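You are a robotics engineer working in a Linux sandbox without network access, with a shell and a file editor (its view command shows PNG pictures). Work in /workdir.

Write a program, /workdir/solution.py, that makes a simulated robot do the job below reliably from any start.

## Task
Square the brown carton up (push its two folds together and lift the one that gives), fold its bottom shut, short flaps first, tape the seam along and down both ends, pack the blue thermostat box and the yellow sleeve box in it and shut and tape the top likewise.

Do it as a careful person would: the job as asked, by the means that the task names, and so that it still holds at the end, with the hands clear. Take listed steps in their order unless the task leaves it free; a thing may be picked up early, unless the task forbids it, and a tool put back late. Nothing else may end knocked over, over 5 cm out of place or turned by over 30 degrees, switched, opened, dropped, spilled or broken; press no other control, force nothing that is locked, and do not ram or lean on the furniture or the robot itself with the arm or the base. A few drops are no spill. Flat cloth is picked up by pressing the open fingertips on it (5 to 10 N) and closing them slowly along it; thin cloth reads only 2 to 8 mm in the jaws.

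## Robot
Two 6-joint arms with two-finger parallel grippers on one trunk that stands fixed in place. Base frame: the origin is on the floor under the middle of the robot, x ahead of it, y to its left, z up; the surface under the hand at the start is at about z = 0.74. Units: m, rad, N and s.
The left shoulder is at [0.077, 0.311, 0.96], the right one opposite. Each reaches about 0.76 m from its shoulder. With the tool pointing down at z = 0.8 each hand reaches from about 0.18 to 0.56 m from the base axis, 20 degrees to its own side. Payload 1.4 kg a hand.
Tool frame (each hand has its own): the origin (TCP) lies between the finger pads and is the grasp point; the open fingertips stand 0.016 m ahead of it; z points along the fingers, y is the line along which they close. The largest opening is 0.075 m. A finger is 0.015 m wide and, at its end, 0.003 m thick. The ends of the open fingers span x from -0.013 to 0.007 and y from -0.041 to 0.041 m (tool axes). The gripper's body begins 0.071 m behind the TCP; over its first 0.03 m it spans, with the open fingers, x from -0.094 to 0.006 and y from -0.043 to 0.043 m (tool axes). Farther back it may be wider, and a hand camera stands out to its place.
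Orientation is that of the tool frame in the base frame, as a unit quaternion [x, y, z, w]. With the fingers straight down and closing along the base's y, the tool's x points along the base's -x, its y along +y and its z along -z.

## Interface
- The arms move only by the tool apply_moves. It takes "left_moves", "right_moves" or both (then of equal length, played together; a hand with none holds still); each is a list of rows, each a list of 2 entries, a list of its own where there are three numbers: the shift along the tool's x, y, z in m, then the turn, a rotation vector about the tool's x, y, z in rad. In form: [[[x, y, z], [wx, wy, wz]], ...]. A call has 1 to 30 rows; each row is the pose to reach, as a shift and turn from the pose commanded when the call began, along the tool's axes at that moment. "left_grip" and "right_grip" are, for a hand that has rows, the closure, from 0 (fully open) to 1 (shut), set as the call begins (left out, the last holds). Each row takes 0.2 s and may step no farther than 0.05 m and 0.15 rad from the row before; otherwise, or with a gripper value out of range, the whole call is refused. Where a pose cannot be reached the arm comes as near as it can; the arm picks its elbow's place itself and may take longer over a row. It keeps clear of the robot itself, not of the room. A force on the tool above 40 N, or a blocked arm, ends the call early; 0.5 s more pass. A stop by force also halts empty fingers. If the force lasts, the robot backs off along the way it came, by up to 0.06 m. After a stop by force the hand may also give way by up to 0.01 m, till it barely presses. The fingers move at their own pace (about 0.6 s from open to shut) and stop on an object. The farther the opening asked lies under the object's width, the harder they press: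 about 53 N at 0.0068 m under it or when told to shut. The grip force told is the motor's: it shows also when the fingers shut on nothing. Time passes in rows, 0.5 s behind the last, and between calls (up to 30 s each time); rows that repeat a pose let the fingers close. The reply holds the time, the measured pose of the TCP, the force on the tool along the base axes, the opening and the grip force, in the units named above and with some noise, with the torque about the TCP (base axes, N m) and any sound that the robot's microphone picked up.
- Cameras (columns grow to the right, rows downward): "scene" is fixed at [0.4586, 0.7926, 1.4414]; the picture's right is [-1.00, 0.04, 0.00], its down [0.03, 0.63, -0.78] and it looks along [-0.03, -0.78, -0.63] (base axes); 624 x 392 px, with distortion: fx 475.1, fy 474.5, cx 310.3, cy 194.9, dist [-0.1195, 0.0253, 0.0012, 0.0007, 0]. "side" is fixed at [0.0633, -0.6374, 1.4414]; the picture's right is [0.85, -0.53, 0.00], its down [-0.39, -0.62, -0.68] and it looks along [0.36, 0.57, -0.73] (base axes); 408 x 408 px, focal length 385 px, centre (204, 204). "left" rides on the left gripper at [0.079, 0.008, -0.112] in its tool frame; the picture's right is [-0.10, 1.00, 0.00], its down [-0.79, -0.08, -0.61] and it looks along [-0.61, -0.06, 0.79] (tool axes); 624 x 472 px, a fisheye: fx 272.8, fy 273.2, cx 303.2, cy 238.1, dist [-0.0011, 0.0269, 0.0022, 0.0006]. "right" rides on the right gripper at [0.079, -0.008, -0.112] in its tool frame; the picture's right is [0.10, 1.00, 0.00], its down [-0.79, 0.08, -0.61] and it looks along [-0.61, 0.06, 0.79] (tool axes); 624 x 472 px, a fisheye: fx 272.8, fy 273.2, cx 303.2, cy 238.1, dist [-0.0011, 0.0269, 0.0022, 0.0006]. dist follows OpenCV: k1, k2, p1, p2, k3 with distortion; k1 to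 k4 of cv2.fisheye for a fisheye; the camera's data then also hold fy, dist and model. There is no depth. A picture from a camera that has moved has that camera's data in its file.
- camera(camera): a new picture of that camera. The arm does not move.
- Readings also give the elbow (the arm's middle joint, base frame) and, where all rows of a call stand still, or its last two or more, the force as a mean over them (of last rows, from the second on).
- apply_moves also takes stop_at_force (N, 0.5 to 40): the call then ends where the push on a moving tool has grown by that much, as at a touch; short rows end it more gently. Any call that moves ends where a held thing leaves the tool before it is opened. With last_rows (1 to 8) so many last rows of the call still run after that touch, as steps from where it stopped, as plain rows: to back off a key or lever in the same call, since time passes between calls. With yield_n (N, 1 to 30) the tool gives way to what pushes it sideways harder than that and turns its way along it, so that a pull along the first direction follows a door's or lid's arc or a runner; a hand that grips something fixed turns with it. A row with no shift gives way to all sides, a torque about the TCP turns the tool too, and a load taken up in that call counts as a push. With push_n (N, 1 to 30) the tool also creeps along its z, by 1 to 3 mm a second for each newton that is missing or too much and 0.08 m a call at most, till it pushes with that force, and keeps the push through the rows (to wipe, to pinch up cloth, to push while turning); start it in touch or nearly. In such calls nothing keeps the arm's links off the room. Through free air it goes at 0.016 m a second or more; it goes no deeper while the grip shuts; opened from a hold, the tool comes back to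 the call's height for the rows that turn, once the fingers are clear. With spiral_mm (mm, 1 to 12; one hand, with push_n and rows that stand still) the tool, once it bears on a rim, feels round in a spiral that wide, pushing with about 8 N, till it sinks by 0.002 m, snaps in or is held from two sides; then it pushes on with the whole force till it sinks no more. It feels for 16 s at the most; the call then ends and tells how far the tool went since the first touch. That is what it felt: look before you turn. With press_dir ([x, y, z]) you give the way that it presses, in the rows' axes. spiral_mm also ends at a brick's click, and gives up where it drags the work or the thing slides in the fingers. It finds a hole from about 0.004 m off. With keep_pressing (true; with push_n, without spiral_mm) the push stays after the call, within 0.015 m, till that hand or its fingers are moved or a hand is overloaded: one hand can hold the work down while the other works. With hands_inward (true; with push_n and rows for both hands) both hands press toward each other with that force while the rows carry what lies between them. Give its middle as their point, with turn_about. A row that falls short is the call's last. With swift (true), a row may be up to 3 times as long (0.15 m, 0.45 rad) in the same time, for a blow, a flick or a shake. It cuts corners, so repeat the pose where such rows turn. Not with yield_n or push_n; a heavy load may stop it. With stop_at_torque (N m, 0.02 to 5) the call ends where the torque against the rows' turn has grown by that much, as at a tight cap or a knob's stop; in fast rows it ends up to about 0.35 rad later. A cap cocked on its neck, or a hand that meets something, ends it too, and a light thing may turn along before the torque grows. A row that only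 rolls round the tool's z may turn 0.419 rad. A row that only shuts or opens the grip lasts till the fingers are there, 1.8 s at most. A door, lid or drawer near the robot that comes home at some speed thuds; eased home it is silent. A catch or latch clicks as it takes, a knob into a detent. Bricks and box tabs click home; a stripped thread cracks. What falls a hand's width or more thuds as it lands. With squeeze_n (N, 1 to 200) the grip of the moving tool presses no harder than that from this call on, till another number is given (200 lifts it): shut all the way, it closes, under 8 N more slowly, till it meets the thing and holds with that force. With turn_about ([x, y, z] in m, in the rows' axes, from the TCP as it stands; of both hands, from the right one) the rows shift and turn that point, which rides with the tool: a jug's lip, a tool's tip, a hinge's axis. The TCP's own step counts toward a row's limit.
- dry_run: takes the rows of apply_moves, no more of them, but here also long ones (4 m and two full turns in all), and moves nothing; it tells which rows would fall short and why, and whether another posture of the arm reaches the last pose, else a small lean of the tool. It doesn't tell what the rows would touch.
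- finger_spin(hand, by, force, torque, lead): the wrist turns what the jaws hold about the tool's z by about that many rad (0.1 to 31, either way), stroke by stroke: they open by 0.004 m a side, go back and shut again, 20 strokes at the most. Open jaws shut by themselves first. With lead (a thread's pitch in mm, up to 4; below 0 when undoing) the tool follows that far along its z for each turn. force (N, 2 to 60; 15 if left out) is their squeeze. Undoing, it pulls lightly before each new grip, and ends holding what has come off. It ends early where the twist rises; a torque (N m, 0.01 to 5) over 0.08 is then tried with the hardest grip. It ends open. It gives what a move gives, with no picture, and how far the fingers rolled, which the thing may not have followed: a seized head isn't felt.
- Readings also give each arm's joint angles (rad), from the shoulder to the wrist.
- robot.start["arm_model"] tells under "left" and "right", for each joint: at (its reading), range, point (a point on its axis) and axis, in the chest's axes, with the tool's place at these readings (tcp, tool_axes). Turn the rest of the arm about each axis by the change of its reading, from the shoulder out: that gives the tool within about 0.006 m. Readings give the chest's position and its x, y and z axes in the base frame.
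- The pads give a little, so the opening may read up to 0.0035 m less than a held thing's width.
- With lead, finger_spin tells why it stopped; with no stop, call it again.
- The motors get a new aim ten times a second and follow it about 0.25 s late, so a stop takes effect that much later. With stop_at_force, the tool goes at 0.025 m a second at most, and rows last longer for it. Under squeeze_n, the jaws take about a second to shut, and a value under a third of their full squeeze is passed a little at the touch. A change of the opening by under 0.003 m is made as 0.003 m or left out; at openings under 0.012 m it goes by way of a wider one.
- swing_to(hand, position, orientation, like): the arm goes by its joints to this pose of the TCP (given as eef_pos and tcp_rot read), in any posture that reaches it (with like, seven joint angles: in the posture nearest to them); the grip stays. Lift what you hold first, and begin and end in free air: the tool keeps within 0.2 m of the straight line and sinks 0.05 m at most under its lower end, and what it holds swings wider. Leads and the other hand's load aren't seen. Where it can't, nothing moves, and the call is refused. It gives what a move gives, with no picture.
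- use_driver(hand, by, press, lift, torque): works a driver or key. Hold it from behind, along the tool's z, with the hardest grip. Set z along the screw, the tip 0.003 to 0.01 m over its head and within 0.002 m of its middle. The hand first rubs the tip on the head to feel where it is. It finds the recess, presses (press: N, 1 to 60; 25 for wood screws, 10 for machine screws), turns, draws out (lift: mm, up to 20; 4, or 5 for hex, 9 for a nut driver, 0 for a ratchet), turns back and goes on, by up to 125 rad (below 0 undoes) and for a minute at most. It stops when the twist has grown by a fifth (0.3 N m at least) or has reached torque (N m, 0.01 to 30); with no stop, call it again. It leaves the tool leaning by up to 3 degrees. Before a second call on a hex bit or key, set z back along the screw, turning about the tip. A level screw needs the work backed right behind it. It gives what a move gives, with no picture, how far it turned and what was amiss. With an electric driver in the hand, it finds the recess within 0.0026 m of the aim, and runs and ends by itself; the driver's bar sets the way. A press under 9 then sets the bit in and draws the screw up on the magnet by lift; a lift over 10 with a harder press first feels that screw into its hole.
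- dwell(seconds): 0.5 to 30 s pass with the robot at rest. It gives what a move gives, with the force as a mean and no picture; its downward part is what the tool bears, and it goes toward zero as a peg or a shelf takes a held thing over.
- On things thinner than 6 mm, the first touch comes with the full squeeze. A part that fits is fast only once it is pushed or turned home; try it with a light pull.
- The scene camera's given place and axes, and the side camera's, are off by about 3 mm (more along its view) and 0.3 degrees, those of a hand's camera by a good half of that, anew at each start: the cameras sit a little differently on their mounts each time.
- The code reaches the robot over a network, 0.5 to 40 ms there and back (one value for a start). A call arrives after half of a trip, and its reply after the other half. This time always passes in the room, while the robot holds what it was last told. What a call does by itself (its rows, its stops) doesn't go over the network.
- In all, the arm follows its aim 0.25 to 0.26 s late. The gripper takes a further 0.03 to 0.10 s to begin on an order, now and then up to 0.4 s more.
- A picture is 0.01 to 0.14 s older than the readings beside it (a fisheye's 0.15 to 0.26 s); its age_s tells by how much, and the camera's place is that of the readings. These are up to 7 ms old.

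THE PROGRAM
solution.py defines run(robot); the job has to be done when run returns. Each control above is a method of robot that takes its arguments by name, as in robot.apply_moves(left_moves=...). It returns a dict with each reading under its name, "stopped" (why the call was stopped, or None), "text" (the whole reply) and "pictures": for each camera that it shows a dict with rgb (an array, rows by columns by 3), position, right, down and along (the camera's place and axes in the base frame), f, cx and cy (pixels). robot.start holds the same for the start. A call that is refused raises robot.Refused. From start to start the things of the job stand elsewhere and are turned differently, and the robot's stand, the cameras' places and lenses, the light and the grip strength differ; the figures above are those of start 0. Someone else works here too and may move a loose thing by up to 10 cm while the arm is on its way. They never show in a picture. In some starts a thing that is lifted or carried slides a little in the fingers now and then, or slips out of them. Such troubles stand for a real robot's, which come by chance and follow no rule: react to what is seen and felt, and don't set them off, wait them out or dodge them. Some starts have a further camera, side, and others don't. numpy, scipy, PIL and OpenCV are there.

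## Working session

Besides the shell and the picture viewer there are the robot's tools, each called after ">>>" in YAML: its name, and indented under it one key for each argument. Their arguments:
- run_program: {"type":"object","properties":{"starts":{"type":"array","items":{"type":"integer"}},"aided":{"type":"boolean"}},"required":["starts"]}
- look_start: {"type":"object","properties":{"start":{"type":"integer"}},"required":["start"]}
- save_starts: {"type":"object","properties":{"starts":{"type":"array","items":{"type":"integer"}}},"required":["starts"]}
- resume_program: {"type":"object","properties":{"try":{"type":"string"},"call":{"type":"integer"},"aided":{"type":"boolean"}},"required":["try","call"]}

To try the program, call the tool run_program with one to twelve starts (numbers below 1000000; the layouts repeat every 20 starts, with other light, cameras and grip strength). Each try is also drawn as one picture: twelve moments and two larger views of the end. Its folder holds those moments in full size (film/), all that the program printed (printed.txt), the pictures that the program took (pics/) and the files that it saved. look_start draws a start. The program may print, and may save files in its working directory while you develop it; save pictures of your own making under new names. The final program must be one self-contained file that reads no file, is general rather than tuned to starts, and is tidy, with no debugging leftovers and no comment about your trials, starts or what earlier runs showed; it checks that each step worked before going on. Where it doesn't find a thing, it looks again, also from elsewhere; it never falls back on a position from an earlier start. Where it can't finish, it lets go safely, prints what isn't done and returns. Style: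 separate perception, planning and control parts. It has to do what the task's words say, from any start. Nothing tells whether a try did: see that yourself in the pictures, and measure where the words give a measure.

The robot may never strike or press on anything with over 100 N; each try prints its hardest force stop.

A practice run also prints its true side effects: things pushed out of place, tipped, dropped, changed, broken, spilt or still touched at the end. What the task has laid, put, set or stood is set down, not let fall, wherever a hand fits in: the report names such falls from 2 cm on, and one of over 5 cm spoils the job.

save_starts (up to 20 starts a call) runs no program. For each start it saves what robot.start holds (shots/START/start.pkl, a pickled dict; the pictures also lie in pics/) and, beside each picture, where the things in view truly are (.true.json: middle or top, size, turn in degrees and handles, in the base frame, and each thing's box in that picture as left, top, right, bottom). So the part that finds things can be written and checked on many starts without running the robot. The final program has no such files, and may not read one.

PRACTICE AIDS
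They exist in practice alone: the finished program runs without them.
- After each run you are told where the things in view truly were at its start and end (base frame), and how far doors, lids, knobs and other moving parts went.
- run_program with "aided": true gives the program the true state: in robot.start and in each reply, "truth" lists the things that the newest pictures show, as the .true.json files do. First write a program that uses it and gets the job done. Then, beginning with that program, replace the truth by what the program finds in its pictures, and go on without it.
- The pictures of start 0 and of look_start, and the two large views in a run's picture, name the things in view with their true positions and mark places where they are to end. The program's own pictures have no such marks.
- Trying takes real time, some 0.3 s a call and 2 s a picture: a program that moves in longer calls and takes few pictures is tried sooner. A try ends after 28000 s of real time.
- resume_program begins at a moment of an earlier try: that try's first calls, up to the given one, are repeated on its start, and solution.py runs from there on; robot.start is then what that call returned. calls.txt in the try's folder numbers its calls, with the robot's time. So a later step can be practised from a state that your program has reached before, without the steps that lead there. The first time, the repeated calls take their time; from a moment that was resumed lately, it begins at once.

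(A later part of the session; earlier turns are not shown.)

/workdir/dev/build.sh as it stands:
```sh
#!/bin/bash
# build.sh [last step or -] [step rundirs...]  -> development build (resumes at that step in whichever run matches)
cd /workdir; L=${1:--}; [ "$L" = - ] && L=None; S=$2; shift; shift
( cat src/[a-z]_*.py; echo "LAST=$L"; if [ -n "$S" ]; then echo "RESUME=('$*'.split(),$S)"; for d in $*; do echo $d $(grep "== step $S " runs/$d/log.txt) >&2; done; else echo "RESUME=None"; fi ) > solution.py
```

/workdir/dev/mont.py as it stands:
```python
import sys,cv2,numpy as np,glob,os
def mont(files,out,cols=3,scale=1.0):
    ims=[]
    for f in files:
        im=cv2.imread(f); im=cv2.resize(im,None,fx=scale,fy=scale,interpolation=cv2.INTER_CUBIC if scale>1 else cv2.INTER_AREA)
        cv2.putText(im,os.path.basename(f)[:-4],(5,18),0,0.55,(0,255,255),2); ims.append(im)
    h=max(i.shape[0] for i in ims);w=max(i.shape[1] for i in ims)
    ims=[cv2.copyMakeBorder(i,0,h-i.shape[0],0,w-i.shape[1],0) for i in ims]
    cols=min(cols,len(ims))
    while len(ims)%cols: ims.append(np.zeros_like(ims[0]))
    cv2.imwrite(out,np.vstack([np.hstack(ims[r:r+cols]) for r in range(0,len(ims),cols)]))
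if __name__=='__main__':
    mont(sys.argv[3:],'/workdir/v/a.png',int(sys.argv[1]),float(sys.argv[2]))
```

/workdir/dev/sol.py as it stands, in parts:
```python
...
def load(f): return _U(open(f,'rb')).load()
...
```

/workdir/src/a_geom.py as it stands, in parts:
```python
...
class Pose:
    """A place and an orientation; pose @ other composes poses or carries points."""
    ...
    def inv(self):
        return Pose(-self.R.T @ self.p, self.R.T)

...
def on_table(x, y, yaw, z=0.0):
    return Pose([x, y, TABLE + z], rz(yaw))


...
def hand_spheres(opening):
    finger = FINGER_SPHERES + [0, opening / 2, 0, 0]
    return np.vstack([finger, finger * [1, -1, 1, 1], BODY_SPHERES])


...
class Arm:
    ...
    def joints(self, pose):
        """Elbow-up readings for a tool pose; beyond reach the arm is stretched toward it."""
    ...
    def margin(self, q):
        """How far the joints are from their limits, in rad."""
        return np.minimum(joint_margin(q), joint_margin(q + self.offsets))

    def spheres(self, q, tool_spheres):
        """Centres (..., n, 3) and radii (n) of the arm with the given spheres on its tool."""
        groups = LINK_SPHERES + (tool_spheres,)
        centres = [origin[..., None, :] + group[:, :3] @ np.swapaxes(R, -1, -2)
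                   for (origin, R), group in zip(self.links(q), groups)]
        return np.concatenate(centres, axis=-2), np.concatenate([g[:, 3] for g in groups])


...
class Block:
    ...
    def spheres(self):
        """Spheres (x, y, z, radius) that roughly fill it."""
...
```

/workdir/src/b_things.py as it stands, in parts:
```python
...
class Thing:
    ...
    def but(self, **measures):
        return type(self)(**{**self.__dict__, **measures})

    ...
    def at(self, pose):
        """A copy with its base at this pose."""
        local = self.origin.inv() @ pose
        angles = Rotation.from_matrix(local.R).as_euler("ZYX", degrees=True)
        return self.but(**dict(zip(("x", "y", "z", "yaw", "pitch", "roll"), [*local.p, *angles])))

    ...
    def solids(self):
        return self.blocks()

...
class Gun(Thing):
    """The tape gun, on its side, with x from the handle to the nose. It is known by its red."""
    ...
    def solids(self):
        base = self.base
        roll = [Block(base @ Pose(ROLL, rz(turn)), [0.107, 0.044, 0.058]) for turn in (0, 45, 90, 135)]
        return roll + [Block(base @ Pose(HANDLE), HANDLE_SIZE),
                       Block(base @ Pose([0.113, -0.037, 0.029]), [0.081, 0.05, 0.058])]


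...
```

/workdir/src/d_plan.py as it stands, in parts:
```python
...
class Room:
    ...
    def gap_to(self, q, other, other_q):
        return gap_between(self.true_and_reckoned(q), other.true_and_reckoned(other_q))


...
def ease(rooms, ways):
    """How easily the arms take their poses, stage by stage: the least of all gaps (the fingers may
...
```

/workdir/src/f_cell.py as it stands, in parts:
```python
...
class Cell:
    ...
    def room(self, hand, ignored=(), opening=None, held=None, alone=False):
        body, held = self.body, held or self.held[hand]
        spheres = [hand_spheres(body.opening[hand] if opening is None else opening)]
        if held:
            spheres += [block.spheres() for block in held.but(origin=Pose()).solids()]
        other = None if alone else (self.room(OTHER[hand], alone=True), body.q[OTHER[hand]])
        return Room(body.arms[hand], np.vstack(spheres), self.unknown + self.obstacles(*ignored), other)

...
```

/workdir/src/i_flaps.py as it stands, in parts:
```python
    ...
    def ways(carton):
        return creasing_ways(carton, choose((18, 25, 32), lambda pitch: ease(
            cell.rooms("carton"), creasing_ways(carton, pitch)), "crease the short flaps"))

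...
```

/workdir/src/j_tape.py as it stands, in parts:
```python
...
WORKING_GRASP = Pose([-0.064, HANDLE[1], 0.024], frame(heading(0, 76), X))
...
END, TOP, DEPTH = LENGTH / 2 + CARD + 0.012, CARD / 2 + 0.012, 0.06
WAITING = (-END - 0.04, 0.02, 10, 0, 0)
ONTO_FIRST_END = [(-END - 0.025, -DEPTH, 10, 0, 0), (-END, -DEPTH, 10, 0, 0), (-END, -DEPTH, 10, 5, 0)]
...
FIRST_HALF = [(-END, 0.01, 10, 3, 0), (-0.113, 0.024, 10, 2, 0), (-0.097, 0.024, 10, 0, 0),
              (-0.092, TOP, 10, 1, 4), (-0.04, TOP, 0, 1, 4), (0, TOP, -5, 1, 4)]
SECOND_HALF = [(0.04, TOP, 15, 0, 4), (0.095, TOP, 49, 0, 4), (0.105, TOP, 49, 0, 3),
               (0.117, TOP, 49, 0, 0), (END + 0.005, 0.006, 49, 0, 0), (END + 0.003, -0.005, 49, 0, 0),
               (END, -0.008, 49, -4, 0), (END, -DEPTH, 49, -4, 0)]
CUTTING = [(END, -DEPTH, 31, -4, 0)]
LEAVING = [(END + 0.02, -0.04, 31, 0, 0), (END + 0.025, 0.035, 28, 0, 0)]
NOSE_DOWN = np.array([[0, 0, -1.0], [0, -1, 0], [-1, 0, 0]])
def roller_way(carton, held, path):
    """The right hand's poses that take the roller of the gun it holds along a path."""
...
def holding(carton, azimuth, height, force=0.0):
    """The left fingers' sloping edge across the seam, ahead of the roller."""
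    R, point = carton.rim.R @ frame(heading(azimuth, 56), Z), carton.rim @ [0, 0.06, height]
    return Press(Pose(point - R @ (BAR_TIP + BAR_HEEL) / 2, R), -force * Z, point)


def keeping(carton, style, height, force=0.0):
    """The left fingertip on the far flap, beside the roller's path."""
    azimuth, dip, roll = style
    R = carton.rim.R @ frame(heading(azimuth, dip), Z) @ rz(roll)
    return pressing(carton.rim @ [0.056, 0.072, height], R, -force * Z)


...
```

View /workdir/runs/060_start19/film.png

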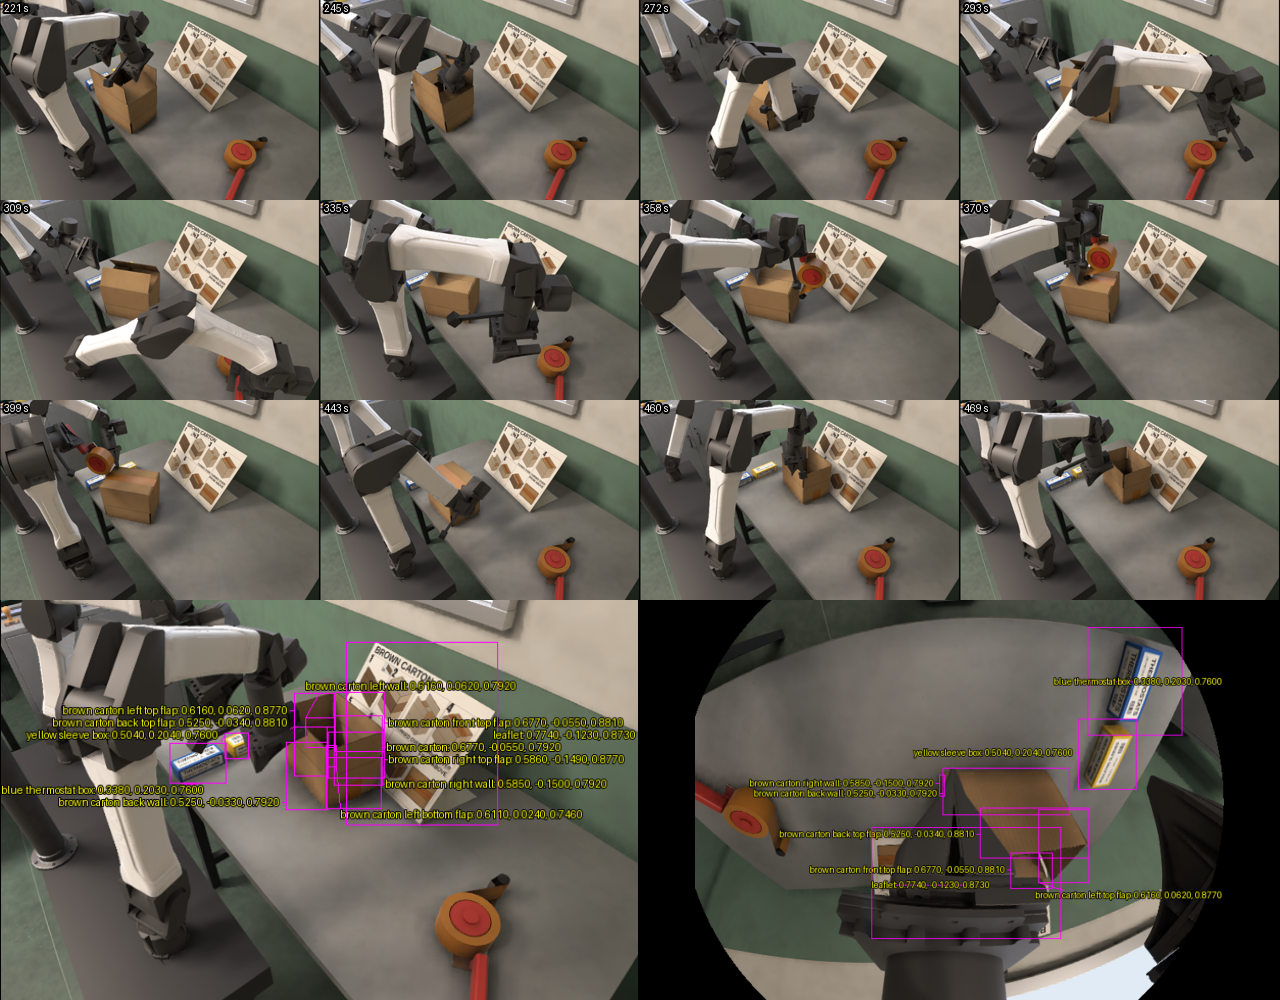

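```bash
cd /workdir && cat dev/exp24.py | head -60; tail -30 runs/041_start19/printed.txt | cut -c1-220; W=200 dev/lg 060_start19 9 | grep -B3 -A1 leant
```

```text
def run(robot):
    b=Bot(robot); b.cam('scene'); T=b.truth; c=T['brown carton']
    J=lambda h,P,**k: b.go(h,*jway(h,b.cmd[h],P),**k)
    R=rz(-89*D)@DOWN; P=(np.array([0.406,0.105,0.765]),R)
    J('left',up(P,0.1)); b.go('left',P,step=0.02); b.grip('left',1,7,squeeze_n=12); b.go('left',up(P,0.06),step=0.02)
    P=(np.array([0.33,0.24,0.765]),rz(0)@DOWN); b.go('left',up(P,0.06),P,step=0.02); b.grip('left',0,squeeze_n=200); b.go('left',up(P,0.1))
    C=np.array(c['centre']); C[2]=0.74; Q=rz((c['yaw']+90)*D)
    W=lambda x,y,z: C+Q@[x,y,z]
    RL=Q@frame(dirv(-80,35),[-1,0,0]); RR=Q@frame([0,0.45,-1],[0,1,0])
    b.both(jway('left',b.cmd['left'],tip(W(0,0.125,0.15),RL)),jway('right',b.cmd['right'],tip(W(0,-0.28,0.15),RR)),1,1)
    b.both([tip(W(0,0.125,0.03),RL)],[tip(W(0,-0.28,0.03),RR)])
    b.go('left',tip(W(0,0.125,-0.02),RL),stop_at_force=8); b.cam('left')
    b.go('right',tip(W(0,-0.28,-0.02),RR),stop_at_force=8)
    zl=(b.cmd['left'][0]+RL@[0,0,0.016])[2]-0.74; zr=(b.cmd['right'][0]+RR@[0,0,0.016])[2]-0.74; log(zl,zr)
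    b.both([tip(W(0,0.105,zl+0.001),RL)],[tip(W(0,-0.26,zr+0.001),RR)],step=0.005); b.cam('right'); b.tell()
    arc=lambda a: tip(W(0,-0.110-0.148*np.cos(a*D),zr+0.144*np.sin(a*D)),RR)
    a0=0
    for a in (20,50,90,110,125):
        b.go('right',*[arc(x) for x in np.arange(a0+5,a+1,5)],step=0.02); a0=a; b.cam('scene'); b.tell(a)
    b.cam('left');b.cam('right')
    b.go('right',*[arc(x) for x in np.arange(120,69,-5)],step=0.02); b.cam('scene'); b.tell('rel')
    b.go('right',*[arc(x) for x in np.arange(65,39,-5)],step=0.02); b.cam('scene'); b.tell('rel40')
    b.go('right',*[arc(x) for x in np.arange(35,14,-5)],step=0.02); b.cam('scene'); b.tell('rel15')
    robot.dwell(seconds=10); b.cam('scene'); b.tell('rel15')
    # live from 35
    c=b.truth['back wall']; C=np.array(c['centre']); C[2]=0.74; Q=rz((b.truth['brown carton']['yaw']+90)*D)
    def st(tag,c='scene'):
        b.cam(c); b.tell(tag)
    def grasp(E,phi,bend,Y=np.eye(3),skew=3,side=-1):
        Q=Y@ry(phi*D); a=Q[:,0]; w=Q[:,2]
        H=np.array(E)-a*0.176+w*0.148
        Qf=Y@ry((phi+bend)*D); d=Qf[:,0]; n=Qf[:,2]
        z=d*np.cos(skew*D)+Y[:,1]*np.sin(skew*D)
        return H-d*0.06,frame(z,side*np.cross(n,z))
    E=W(0.1255,-0.01,0); G=grasp(E,0,32,Q); pre=(G[0]+[-0.035,0,-0.018],G[1])
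    b.go('left',tip(W(0,0.26,0.03),RL),tip(W(0,0.32,0.25),RL))
    b.go('right',(b.cmd['right'][0]+[0,-0.03,0.16],DOWN))
    b.go('right',*jway('right',b.cmd['right'],up(G,0.1)),up(pre,0.06),pre,grip=0); b.cam('right')
    b.go('right',up(G,-0.018),G,step=0.01); b.grip('right',1,5); st('shut')
    ye=-0.16
    b.go('right',*[grasp([xe,y,.74],phi,bend) for xe,y,phi,bend in ((.48,-0.2,20,15),(.36,ye,45,0),(.29,ye,60,0),(.29,ye,75,-3),(.29,ye,90,-5))],step=0.012,turn=0.04); st('B','side')
    Rl=frame([0.4,-0.5,-1],[-1,-1,0])
    yl=ye+0.01+0.105; zr=0.9165
    def fl(a,r=0.062): return tip([0.335,yl-r*np.sin(a*D)+0.004*np.cos(a*D),zr+r*np.cos(a*D)+0.004*np.sin(a*D)],Rl)
    P=tip([0.36,yl+0.10,0.978],Rl); b.go('left',P); b.cam('left')
    b.go('left',fl(0),step=0.008); st(0,'side'); b.cam('left')
    # live from 49
    b.go('left',tip([0.335,yl-0.008,0.978],Rl),tip([0.335,yl+0.04,0.978],Rl),step=0.008); st('left off','side')
    b.grip('right',0); b.go('right',(b.cmd['right'][0]+[-0.01,0,0.035],b.cmd['right'][1])); st('free','side')
    T=b.truth; cl=np.array(T['left wall']['centre']); cr=np.array(T['right wall']['centre']); cl[2]=cr[2]=0.9165; log(cl,cr)
    Rl=frame([0.3,-0.2,-1],[-1,0,0]); Rr=frame([0.3,0.2,-1],[-1,0,0])
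    def fl(h,a,r=0.06,lag=0.008):
        s=SG[h]; n=np.array([0,s,0]); c=(cl if s<0 else cr)
        return tip(c+n*(r*np.sin(a*D)+(lag-0.006)*np.cos(a*D))+[0,0,r*np.cos(a*D)+0.002*np.sin(a*D)],Rl if s<0 else Rr)
    b.go('right',(fl('right',-40)[0]+[0,-0.03,0.07],Rr))
    b.both([fl('left',-30)],[fl('right',-30)],1,1)
    def arc(a0,a1,r=0.06):
        A=np.linspace(a0,a1,int(abs(a1-a0)/6)+1)[1:]; b.play({h:[fl(h,a,r) for a in A] for h in SG}); st(a1,'side')
    arc(-30,30); arc(30,60); arc(60,90,0.05); b.cam('left'); b.cam('right'); arc(90,20,0.05);  arc(20,110,0.045); arc(110,130,0.04); b.cam('right'); arc(130,20,0.045); b.cam('right')
    # live from 74
T [251] (0.1206, -0.06, 31, -4, 0) [0.321, -0.121, 0.866] -53.0 90 bbf=90 fbf=90 ftf=3 lbf=90 lw=90 rbf=90 rw=90
   roller [  3. 120. -55.] tilt [-1.4 -1.3  1.1] carton [-8. -7.  1.]
 [252] t=401 r [0.261 0.103 1.141] e[ -0.  -3. -24.] 5.5d F[ -1.  -3. -13.] w0.022
   TEXT ['the left forearm leant on something, up to 7 N']
 [253] t=403 l [0.403 0.046 0.97 ] e[-2. -2.  1.] 0.5d F[-4.  0. -1.] w0.000
   TEXT ['the left forearm leant on something, up to 4 N']
 [254] t=412 r [ 0.567 -0.376  1.088] e[-4. -8. -9.] 3.5d F[ 2.  0. -2.] w0.022
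```

```bash
cd /workdir && tail -16 dev/exp24.py; ls runs/041_start19; tail -22 runs/041_start19/log.txt 2>/dev/null| cut -c1-220
```

```text
    c0=C+[0,0,-0.05]; y0=np.arctan2(Y[1,0],Y[0,0])/D; c1=np.array([.385,-0.0,c0[2]])
    b.both(*[jway(h,b.cmd[h],drag(h,c0,y0,0,0.04)) for h in SG],1,1); b.cam('left'); b.cam('right')
    b.both(*[[drag(h,c0,y0,0,0.005),drag(h,c0,y0,4)] for h in SG],step=0.006); st('squeeze','scene')
    b.play({h:[drag(h,c0+(c1-c0)*f,y0*(1-f),4) for f in np.linspace(0,1,16)] for h in SG}); st('dragged','scene')
    b.both(*[[drag(h,c1,0,0,0.04)] for h in SG],step=0.008); st('off','scene')
    # live from 211
    def sqz(h,c,yaw,psi,F,out=0):
        R=rz(yaw*D)@ry(-psi*D)@frame([0,SG[h]*.7,-.7],[-1,0,0]); n=rz(yaw*D)@[0,SG[h],0]; a=np.array(c)-n*(0.108+out); return loaded(h,tip(a,R),(n*F,a))
    g0=np.array([.417,.002,.857])+rz(5*D)@[-.045,0,0]; g1=np.array([.42,-.06,.92]); g2=np.array([.42,-.06,.863])
    b.both(*[[up(b.cmd[h],0.06)] for h in SG],1,1); b.both(*[jway(h,b.cmd[h],up(sqz(h,g0,5,35,0,0.035),0.06))+[sqz(h,g0,5,35,0,0.035)] for h in SG])
    b.both(*[[sqz(h,g0,5,35,0,0.005),sqz(h,g0,5,35,8)] for h in SG],step=0.006); st('squeeze','scene')
    b.both(*[[sqz(h,(g0+g1)/2,2,25,8)] for h in SG],step=0.008); st('half','scene')
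    b.both(*[[sqz(h,g1,0,10,8)] for h in SG],step=0.008); st('up','scene')
    b.both(*[[sqz(h,g2,0,0,8)] for h in SG],step=0.008); st('down','scene')
    b.both(*[[sqz(h,g2,0,0,0,0.04),up(sqz(h,g2,0,10,0,0.07),0.1)] for h in SG],step=0.015); st('off','scene'); b.cam('side'); log({k:v['centre'] for k,v in b.truth.items() if 'wall' in k})
    b.both(jway('left',b.cmd['left'],(np.array([.36,.13,1.0]),frame([.3,-.1,-1],[-1,0,0]))),jway('right',b.cmd['right'],view_pose('right',[.36,-.12,1.03],[.33,.13,1.03],0.92))); b.cam('right')
calls.txt
film
film.png
log.txt
p01_scene_.pkl
p01_scene_.png
p02_left_.pkl
p02_left_.png
p03_right_.pkl
p03_right_.png
p04_scene_.pkl
p04_scene_.png
p05_scene_.pkl
p05_scene_.png
p06_scene_.pkl
p06_scene_.png
p07_scene_.pkl
p07_scene_.png
p08_scene_.pkl
p08_scene_.png
p09_left_.pkl
p09_left_.png
p100_scene_.pkl
p100_scene_.png
p101_side_.pkl
p101_side_.png
p102_right_.pkl
p102_right_.png
p10_right_.pkl
p10_right_.png
p11_scene_.pkl
p11_scene_.png
p12_scene_.pkl
p12_scene_.png
p13_scene_.pkl
p13_scene_.png
p14_scene_.pkl
p14_scene_.png
p15_right_.pkl
p15_right_.png
p16_scene_.pkl
p16_scene_.png
p17_side_.pkl
p17_side_.png
p18_left_.pkl
p18_left_.png
p19_side_.pkl
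p19_side_.png
p20_left_.pkl
p20_left_.png
p21_side_.pkl
p21_side_.png
p22_side_.pkl
p22_side_.png
p23_side_.pkl
p23_side_.png
p24_side_.pkl
p24_side_.png
p25_side_.pkl
p25_side_.png
p26_left_.pkl
p26_left_.png
p27_right_.pkl
p27_right_.png
p28_side_.pkl
p28_side_.png
p29_side_.pkl
p29_side_.png
p30_side_.pkl
p30_side_.png
p31_right_.pkl
p31_right_.png
p32_side_.pkl
p32_side_.png
p33_right_.pkl
p33_right_.png
p34_side_.pkl
p34_side_.png
p35_side_.pkl
p35_side_.png
p36_side_.pkl
p36_side_.png
p37_side_.pkl
p37_side_.png
p38_left_.pkl
p38_left_.png
p39_right_.pkl
p39_right_.png
p40_side_.pkl
p40_side_.png
p41_side_.pkl
p41_side_.png
p42_side_.pkl
p42_side_.png
p43_side_.pkl
p43_side_.png
p44_left_.pkl
p44_left_.png
p45_right_.pkl
p45_right_.png
p46_side_.pkl
p46_side_.png
p47_side_.pkl
p47_side_.png
p48_right_.pkl
p48_right_.png
p49_side_.pkl
p49_side_.png
p50_side_.pkl
p50_side_.png
p51_left_.pkl
p51_left_.png
p52_side_.pkl
p52_side_.png
p53_side_.pkl
p53_side_.png
p54_right_.pkl
p54_right_.png
p55_right_.pkl
p55_right_.png
p56_right_.pkl
p56_right_.png
p57_left_.pkl
p57_left_.png
p58_scene_.pkl
p58_scene_.png
p59_scene_.pkl
p59_scene_.png
p60_scene_.pkl
p60_scene_.png
p61_side_.pkl
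p61_side_.png
p62_side_.pkl
p62_side_.png
p63_side_.pkl
p63_side_.png
p64_side_.pkl
p64_side_.png
p65_left_.pkl
p65_left_.png
p66_scene_.pkl
p66_scene_.png
p67_side_.pkl
p67_side_.png
p68_scene_.pkl
p68_scene_.png
p69_side_.pkl
p69_side_.png
p70_scene_.pkl
p70_scene_.png
p71_scene_.pkl
p71_scene_.png
p72_left_.pkl
p72_left_.png
p73_scene_wall.pkl
p73_scene_wall.png
p74_scene_up.pkl
p74_scene_up.png
p75_scene_down.pkl
p75_scene_down.png
p76_scene_top.pkl
p76_scene_top.png
p77_left_.pkl
p77_left_.png
p78_scene_keep.pkl
p78_scene_keep.png
p79_left_.pkl
p79_left_.png
p80_scene_end.pkl
p80_scene_end.png
p81_left_.pkl
p81_left_.png
p82_scene_round.pkl
p82_scene_round.png
p83_side_.pkl
p83_side_.png
p84_scene_wall.pkl
p84_scene_wall.png
p85_scene_down.pkl
p85_scene_down.png
p86_side_.pkl
p86_side_.png
p87_scene_cut.pkl
p87_scene_cut.png
p88_right_.pkl
p88_right_.png
p89_left_.pkl
p89_left_.png
p90_scene_.pkl
p90_scene_.png
p91_left_.pkl
p91_left_.png
p92_right_.pkl
p92_right_.png
p93_scene_.pkl
p93_scene_.png
p94_scene_.pkl
p94_scene_.png
p95_scene_.pkl
p95_scene_.png
p96_scene_.pkl
p96_scene_.png
p97_scene_.pkl
p97_scene_.png
p98_scene_.pkl
p98_scene_.png
p99_scene_.pkl
p99_scene_.png
pics
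printed.txt
rec
solution.py
 r [213] t=361.7 p [ 0.3832 -0.1589  0.8654] err [ 4.  -2.7 -0.9] [-0.8  0.3 -0. ] F [-0.7, 0.3, 2.7] w 0.0
 l [214] t=364.4 p [0.3556 0.1136 0.8691] err [  2.7  13.3 -10.7] [4.8 0.7 3. ] F [-6.1, 12.4, 2.3] w 0.0
 r [214] t=364.4 p [ 0.378  -0.1179  0.8633] err [ 11.1 -12.4 -12.6] [-4.4 -1.6 -2.7] F [4.1, -13.8, 3.1] w 0.0
# [215] squeeze carton [0.344, -0.006, 0.866] -84.0 90 | bbf=91 btf=1 bw=93 fbf=91 ftf=-1 lbf=102 ltf=-1 lw=87 rbf=102 rtf=1 rw=87
 l [216] t=366.4 p [0.3843 0.0831 0.8999] err [  0.7  12.  -11.8] [5.3 0.9 2.6] F [-7.4, 11.3, 1.3] w 0.0
 r [216] t=366.4 p [ 0.3962 -0.1509  0.8897] err [  8.3 -17.4 -18.9] [-6.9 -1.4 -2.7] F [-4.0, -9.2, 0.4] w 0.0
# [217] half carton [0.369, -0.037, 0.903] -85.0 105 | bbf=91 btf=1 bw=93 fbf=91 ftf=-1 lbf=102 ltf=-1 lw=87 rbf=102 rtf=1 rw=87
 l [218] t=368.3 p [0.4199 0.0561 0.9315] err [  5.7  14.7 -11.5] [ 5.8 -0.5  2. ] F [-5.8, 10.8, -0.9] w 0.0
 r [218] t=368.3 p [ 0.4155 -0.1791  0.9197] err [  2.4 -17.9 -21.8] [-7.7 -0.9 -0.3] F [-5.4, -7.1, -2.2] w 0.0
# [219] up carton [0.444, -0.064, 0.94] -86.0 161 | bbf=91 btf=1 bw=93 fbf=91 ftf=-1 lbf=102 ltf=-1 lw=87 rbf=102 rtf=1 rw=87
 l [220] t=370.6 p [0.4189 0.0573 0.8724] err [  1.3  15.8 -13.5] [ 6.4 -0.3  1.5] F [-6.1, 10.6, 0.7] w 0.0
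 r [220] t=370.6 p [ 0.4174 -0.1785  0.8665] err [  0.5 -17.4 -18.3] [-6.7 -1.1  0.7] F [-7.2, -7.9, 1.2] w 0.0
# [221] down carton [0.432, -0.06, 0.896] -88.0 180 | bbf=91 btf=1 bw=93 fbf=91 ftf=-1 lbf=102 ltf=-1 lw=87 rbf=102 rtf=1 rw=87
 l [222] t=373.5 p [0.4201 0.1257 0.9743] err [ 2.1 -3.6  0.2] [0.3 0.7 0.5] F [6.4, 0.1, 0.1] w 0.0
 r [222] t=373.5 p [ 0.4192 -0.2466  0.9682] err [ 1.2  2.7 -5.9] [-0.8  0.2  0.1] F [-0.2, 1.3, -1.7] w 0.0
# [223] off carton [0.431, -0.06, 0.895] -88.0 180 | bbf=91 btf=1 bw=93 fbf=91 ftf=-1 lbf=101 ltf=-1 lw=87 rbf=101 rtf=1 rw=87
{'left wall': [0.427, 0.044, 0.818], 'back wall': [0.432, -0.067, 0.742], 'right wall': [0.436, -0.17, 0.818]}
view 0.2
 l [225] t=380.2 p [0.3615 0.1268 1.0003] err [ 1.5 -3.2  0.3] [ 0.5  0.5 -0.1] F [0.9, -0.6, -2.5] w 0.0
 r [225] t=380.2 p [ 0.3893 -0.05    0.9765] err [ 1.2 -0.5 -5.3] [-0.6  0.7 -0.4] F [1.9, 0.6, 1.6] w 0.0
 l [226] t=383.1 p [0.3616 0.1268 1.0003] err [ 1.6 -3.2  0.3] [ 0.5  0.5 -0.1] F [0.0, 0.1, -2.0] w 0.0
 r [226] t=383.1 p [ 0.2838 -0.0079  1.03  ] err [ 3.6  1.  -8.1] [-0.8  0.9 -0.2] F [2.3, 0.5, 0.6] w 0.0
```

```bash
cd /workdir && dev/sp <<'E'
cell=load('/workdir/runs/060_start19/step9.pkl')[0]
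carton=cell.things['carton'].but(x=.385,y=-.064,yaw=36,near=90,far=90)
held = Gun(origin=Pose()).at(WORKING_GRASP.inv())
rooms = {"left": cell.room("left", ["carton"], 0.0, alone=True), "right": cell.room("right", ["carton"], 0.022, held, alone=True)}
path=SECOND_HALF+CUTTING+LEAVING
for keep in ((-147, 54, 0), (-168, 58, -29), (-138, 54, 0)):
  ql=rooms['left'].arm.joints(keeping(carton,keep,0)); print(keep,ql)
  o=''
  for st,p in zip(path,roller_way(carton,held,path)):
    q=rooms['right'].arm.joints(p); a,ra=rooms['left'].arm.spheres(ql,rooms['left'].tool_spheres); b,rb=rooms['right'].arm.spheres(q,rooms['right'].tool_spheres)
    d=np.linalg.norm(a[:,None]-b,axis=-1)-ra[:,None]-rb; i,j=np.unravel_index(d.argmin(),d.shape); o+=' %.3f(%d,%d)'%(d.min(),i,j)
  print(o)
print(len(b),len(hand_spheres(0))+18, [len(b.spheres()) for b in held.solids()])
E
python3 dev/mont.py 2 1.5 $(ls runs/060_start19/pics/*scene* | sort -t/ -k4 -n | sed -n '22,23p'); ls runs/060_start19/pics | tr '\n' ' '; grep -c camera runs/060_start19/calls.txt
```

```text
(-147, 54, 0) [0.345 0.629 1.441 1.146 0.934 1.531]
 0.026(44,57) 0.009(7,93) 0.001(7,93) -0.008(7,93) -0.008(7,93) 0.002(7,93) 0.006(7,93) 0.018(2,24) 0.029(19,55) 0.027(7,24) 0.019(8,95)
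(-168, 58, -29) [0.379 0.798 1.111 1.507 1.043 1.65 ]
 0.022(44,59) -0.016(7,93) -0.021(7,93) -0.023(7,93) -0.021(7,93) -0.018(7,93) -0.017(7,93) 0.002(3,93) 0.027(7,24) 0.007(7,93) 0.019(8,97)
(-138, 54, 0) [0.348 0.513 1.627 0.958 0.94  1.73 ]
 0.026(44,57) 0.020(44,77) 0.022(7,24) 0.012(3,24) 0.007(3,24) 0.012(3,24) 0.015(3,24) 0.029(2,24) 0.025(20,55) 0.032(20,55) 0.015(8,93)
119 45 [12, 12, 12, 12, 14, 12]
189_right.json 189_right.png 193_scene.json 193_scene.png 194_left.json 194_left.png 195_right.json 195_right.png 198_scene.json 198_scene.png 200_scene.json 200_scene.png 201_left.json 201_left.png 207_scene.json 207_scene.png 210_scene.json 210_scene.png 211_right.json 211_right.png 215_scene.json 215_scene.png 219_scene.json 219_scene.png 224_scene.json 224_scene.png 225_scene.json 225_scene.png 226_right.json 226_right.png 228_right.json 228_right.png 229_scene.json 229_scene.png 230_side.json 230_side.png 232_scene.json 232_scene.png 233_right.json 233_right.png 237_right.json 237_right.png 242_scene.json 242_scene.png 243_right.json 243_right.png 244_scene.json 244_scene.png 245_right.json 245_right.png 247_right.json 247_right.png 252_scene.json 252_scene.png 253_left.json 253_left.png 254_right.json 254_right.png 256_scene.json 256_scene.png 257_left.json 257_left.png 258_right.json 258_right.png 260_scene.json 260_scene.png 261_right.json 261_right.png 267_right.json 267_right.png 270_scene.json 270_scene.png 272_scene.json 272_scene.png 274_scene.json 274_scene.png 276_scene.json 276_scene.png 280_scene.json 280_scene.png 282_scene.json 282_scene.png 284_scene.json 284_scene.png 289_right.json 289_right.png 295_scene.json 295_scene.png 296_right.json 296_right.png 299_scene.json 299_scene.png 300_left.json 300_left.png 301_right.json 301_right.png 304_scene.json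 304_scene.png 306_scene.json 306_scene.png 309_scene.json 309_scene.png 310_left.json 310_left.png 311_right.json 311_right.png 313_left.json 313_left.png 315_right.json 315_right.png 316_scene.json 316_scene.png 317_side.json 317_side.png 319_left.json 319_left.png 321_right.json 321_right.png 322_scene.json 322_scene.png 323_side.json 323_side.png 324_scene.json 324_scene.png 325_left.json 325_left.png 326_right.json 326_right.png 143Traceback (most recent call last):
  File "/workdir/dev/mont.py", line 13, in <module>
    mont(sys.argv[3:],'/workdir/v/a.png',int(sys.argv[1]),float(sys.argv[2]))
    ~~~~^^^^^^^^^^^^^^^^^^^^^^^^^^^^^^^^^^^^^^^^^^^^^^^^^^^^^^^^^^^^^^^^^^^^^
  File "/workdir/dev/mont.py", line 5, in mont
    im=cv2.imread(f); im=cv2.resize(im,None,fx=scale,fy=scale,interpolation=cv2.INTER_CUBIC if scale>1 else cv2.INTER_AREA)
                         ~~~~~~~~~~^^^^^^^^^^^^^^^^^^^^^^^^^^^^^^^^^^^^^^^^^^^^^^^^^^^^^^^^^^^^^^^^^^^^^^^^^^^^^^^^^^^^^^^^
cv2.error: OpenCV(4.12.0) /io/opencv/modules/imgproc/src/resize.cpp:4208: error: (-215:Assertion failed) !ssize.empty() in function 'resize'
```

```bash
cd /workdir && W=230 dev/lg 060_start19 8 | head -40
```

```text
== step 8 fold_flaps at call 159 t=0 real=2
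choose fold the short flaps (90, 12) 0.02
 [160] t=225 l [0.342 0.007 0.979] e[ 1. -0. -2.] 0.4d F[ 4. -3.  1.] w0.000
 [161] t=230 r [ 0.385 -0.175  0.981] e[ 1. -2. -1.] 0.6d F[-5.  1. -1.] w0.000
# [164] fit1 carton q=0.84 sc35/35 le116/138 ri112/140 x=0.347 y=-0.084 yaw=11 wall=87 sway=1 near=-2 left=55 far=-2 right=53 sd2.0  n[0 1 0] f[ 1 -1 -1] l[ 1  0 -1] r[-1  0 -1] | lbf=54 lw=87 rbf=52
choose fold the short flaps (90, 12) 0.02
 [165] t=237 l [0.346 0.002 0.926] e[ 12. -12.   8.] 4.7d F[-2.  0.  5.] w0.000 r [ 0.353 -0.049  0.923] e[ 2.  4. 10.] 2.2d F[ 0. -1. 11.] w0.000
 [166] t=240 l [0.329 0.075 0.974] e[ 1. -1. -1.] 0.6d F[ 3. -3.  2.] w0.000 r [ 0.35  -0.044  0.918] e[ 0. -1.  5.] 0.6d F[-1. -4.  7.] w0.000
T [167] bar [0.266, -0.076, 0.866] -83.0 90 btf=3 lbf=99 lw=87 rbf=101 rw=87
choose fold the near flap (20, 0) 0.023
 [168] t=245 l [0.242 0.04  0.987] e[-0. -0. -1.] 0.7d F[ 1. -1.  0.] w0.075
# [170] fit2 carton q=0.85 sc41/48 le75/88 x=0.347 y=-0.069 yaw=13 wall=85 sway=-0 near=1 left=90 far=-1 right=90 sd3.6  n[ 4 -5 -1] f[3 6 0] l[-8 -1 -1] r[16  3 -1] | lbf=99 lw=87 rbf=100
choose fold the near flap (20, 0) 0.023
 [171] t=247 l [0.247 0.011 0.967] e[-2.  2. -2.] 0.6d F[-2.  3.  0.] w0.075
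 [172] t=250 l [0.246 0.009 0.969] e[-4.  0. -1.] 1.1d F[-0. -1. -0.] w0.003
 [173] t=252 l [0.277 0.016 0.959] e[-3. -0.  1.] 2.1d F[-1. -2.  2.] w0.003
 [174] t=254 r [ 0.368 -0.108  1.039] e[ 0. -2. -1.] 0.5d F[-4.  0. -2.] w0.000
 [175] t=258 l [0.298 0.022 0.926] e[-2.  1.  2.] 1.8d F[-0. -0.  4.] w0.003
T [176] down [0.267, -0.076, 0.867] -79.0 90 btf=4 fbf=80 lbf=89 lw=87 rbf=89 rw=87
 [177] t=260 l [0.284 0.017 0.955] e[-1. -0.  1.] 1.1d F[ 2. -1.  1.] w0.003
choose fold the far flap (35, 22) 0.02
 [178] t=263 r [ 0.443 -0.19   0.997] e[ 0.  0. -0.] 0.6d F[-0.  1.  2.] w0.075
# [180] fit3 carton q=0.97 sc28/28 ri118/122 x=0.345 y=-0.064 yaw=12 wall=88 sway=1 near=43 left=90 far=-3 right=90 sd2.9  n[ 0 -1  0] f[ 0  0 -3] l[ 1 -1 -2] r[-1 -1 -2] | fbf=43 lbf=88 lw=87 rbf=84
choose fold the far flap (35, 15) 0.021
 [181] t=265 r [ 0.444 -0.14   0.968] e[-0. -1. -1.] 0.4d F[ 7. -3. -0.] w0.075
 [182] t=267 r [ 0.441 -0.14   0.969] e[-3. -0. -1.] 2.2d F[ 0.  0. -0.] w0.003
 [183] t=272 r [ 0.39  -0.151  0.925] e[ 2. -0.  2.] 1.0d F[1. 1. 5.] w0.003
T [184] down [0.268, -0.077, 0.867] -78.0 90 bbf=81 fbf=43 ftf=3 lbf=89 lw=89 rbf=89 rw=89
 [185] t=274 r [ 0.404 -0.148  0.955] e[-0. -1.  1.] 0.5d F[-0.  0. -1.] w0.003
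 [186] t=275 r [ 0.405 -0.15   0.955] e[ 1. -1. -0.] 0.4d F[-1.  0.  2.] w0.029
 [187] t=277 r [ 0.391 -0.201  0.977] e[ 1.  0. -3.] 0.6d F[-4.  3. -0.] w0.029
T [188] far up [0.267, -0.077, 0.867] -78.0 90 bbf=40 fbf=43 lbf=88 lw=88 rbf=88 rw=88
 [189] t=281 r [ 0.272 -0.471  0.998] e[ 2. -2. -2.] 0.3d F[ 0. -1. -1.] w0.029
choose tape the carton (0.39, -0.07, 38) 0.018
 [190] t=285 l [ 0.302 -0.02   0.956] e[-0. -1.  1.] 0.9d F[1. 1. 3.] w0.003
 [191] t=286 l [ 0.301 -0.02   0.955] e[-1. -0. -1.] 0.2d F[ 2. -0.  1.] w0.029
 [192] t=288 l [0.28  0.033 0.971] e[ 1. -1.  0.] 0.5d F[ 2. -3. -1.] w0.029
T [193] carried [0.325, -0.113, 0.866] -53.0 90 bbf=40 fbf=40 lbf=87 lw=89 rbf=87 rw=89
== step 9 tape_seam at call 193 t=288 real=107
# [195] fit4 tape g q=0.90 sc18/19 ri10/12 x=0.514 y=-0.572 yaw=17 sd4.9 err [-1.  0.  0.] yaw 0.5 tilt 0 handle [-1.  0.  0.]
```

```bash
cd /workdir && python3 - <<'E'
p='src/j_tape.py'; s=open(p).read()
s=s.replace("LEAVING = [(END + 0.02, -0.04, 31, 0, 0), (END + 0.025, 0.035, 28, 0, 0)]","LEAVING = [(END + 0.02, -0.04, 27, 0, 0), (END + 0.025, 0, 12, 0, 0), (END + 0.02, 0.04, 3, 0, 0)]")
open(p,'w').write(s)
E
dev/build.sh -; dev/sp <<'E'
cell=load('/workdir/runs/060_start19/step9.pkl')[0]
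cell.things.pop('leaflet')
c0=cell.things['carton'].but(near=90,far=90)
held = Gun(origin=Pose()).at(WORKING_GRASP.inv())
rooms = {"left": cell.room("left", ["carton"], 0.0, alone=True), "right": cell.room("right", ["carton"], 0.022, held, alone=True)}
def parts(ways):
    q={h:np.array([rooms[h].arm.joints(p) for p in w]) for h,w in ways.items()}
    g=rooms['left'].gap_to(q['left'],rooms['right'],q['right'])
    return '%3.0f %3.0f@%d'%(100*rooms['left'].arm.margin(q['left']).min(),1e3*g.min(),g.argmin())
for x,y,yaw in product((.39,.41),(-.08,-.12,-.16),(34,40,46)):
    c=c0.at(on_table(x,y,yaw))
    first=roller_way(c, held, [WAITING, ONTO_FIRST_END[0], FIRST_HALF[-2], FIRST_HALF[-1]]); last=roller_way(c, held, [*SECOND_HALF[:2], SECOND_HALF[4], SECOND_HALF[-1], *LEAVING])
    print(x,y,yaw,'R %3.0f'%(1e3*ease(rooms,{'right':first+last})),'| hold',' / '.join(parts({'right':first,'left':[holding(c,az,.075)]+[holding(c,az,0)]*3}) for az in (-160,-150)),
      '| keep',' / '.join(parts({'right':last,'left':[keeping(c,k,0)]*len(last)}) for k in ((-147,54,0),(-138,54,0),(-138,44,0),(-128,50,10))))
E
```

```text
0.39 -0.08 34 R  38 | hold   3  10@3 /  23  11@3 | keep  33 -17@2 /  33   6@2 /  37   6@2 /  28   8@5
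0.39 -0.08 40 R  21 | hold  18  11@3 /  12  11@3 | keep  39  14@6 /  18  13@6 /  20  24@1 /  13   8@5
0.39 -0.08 46 R   5 | hold  18  11@3 /  -3  12@3 | keep  24  14@6 /   3  13@6 /   3  24@1 /  -2   8@5
0.39 -0.12 34 R  37 | hold  -3  11@3 /  18  12@3 | keep  36  -1@2 /  22  13@6 /  24  23@2 /  17   8@5
0.39 -0.12 40 R  19 | hold  15  11@3 /   3  12@3 | keep  28  14@6 /   7  13@6 /   7  24@1 /   2   8@5
0.39 -0.12 46 R   5 | hold  10  12@3 / -11  12@3 | keep  13  14@6 /  -8  13@6 / -10  23@1 / -13   8@5
0.39 -0.16 34 R  36 | hold -25  12@3 /  10  12@3 | keep  33  15@6 /  13  13@6 /  12  23@1 /   7   8@5
0.39 -0.16 40 R  19 | hold   4  12@3 /  -4  12@3 | keep  18  15@6 /  -2  13@6 /  -4  23@1 /  -7   8@5
0.39 -0.16 46 R   5 | hold   3  12@3 / -18  12@3 | keep   3  15@6 / -18  13@6 / -21  23@1 / -22   8@5
0.41 -0.08 34 R  47 | hold  -7  11@3 /  16  11@3 | keep  26 -27@2 /  35  -1@2 /  39  -1@2 /  31   8@5
0.41 -0.08 40 R  40 | hold  10  11@3 /  15  11@3 | keep  41   7@2 /  20  13@6 /  22  24@1 /  15   8@5
0.41 -0.08 46 R  25 | hold  22  11@3 /   0  12@3 | keep  26  14@6 /   5  13@6 /   5  24@1 /   0   8@5
0.41 -0.12 34 R  48 | hold -27  11@3 /  11  12@3 | keep  28  -7@2 /  25  11@2 /  26  17@2 /  20   8@5
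0.41 -0.12 40 R  39 | hold   4  12@3 /   7  12@3 | keep  30  14@6 /  10  13@6 /  10  23@1 /   5   8@5
0.41 -0.12 46 R  25 | hold  14  12@3 /  -8  12@3 | keep  15  14@6 /  -5  13@6 /  -7  23@1 / -10   8@5
0.41 -0.16 34 R  49 | hold -25  12@3 / -25  12@3 | keep  27  14@6 /  15  13@6 /  15  23@1 /  10   8@5
0.41 -0.16 40 R  39 | hold -25  12@3 /  -0  12@3 | keep  21  14@6 /   0  13@6 /  -1  23@1 /  -5   8@5
0.41 -0.16 46 R  25 | hold   7  12@3 / -14  12@3 | keep   6  15@6 / -15  13@6 / -18  23@1 / -19   8@5
```

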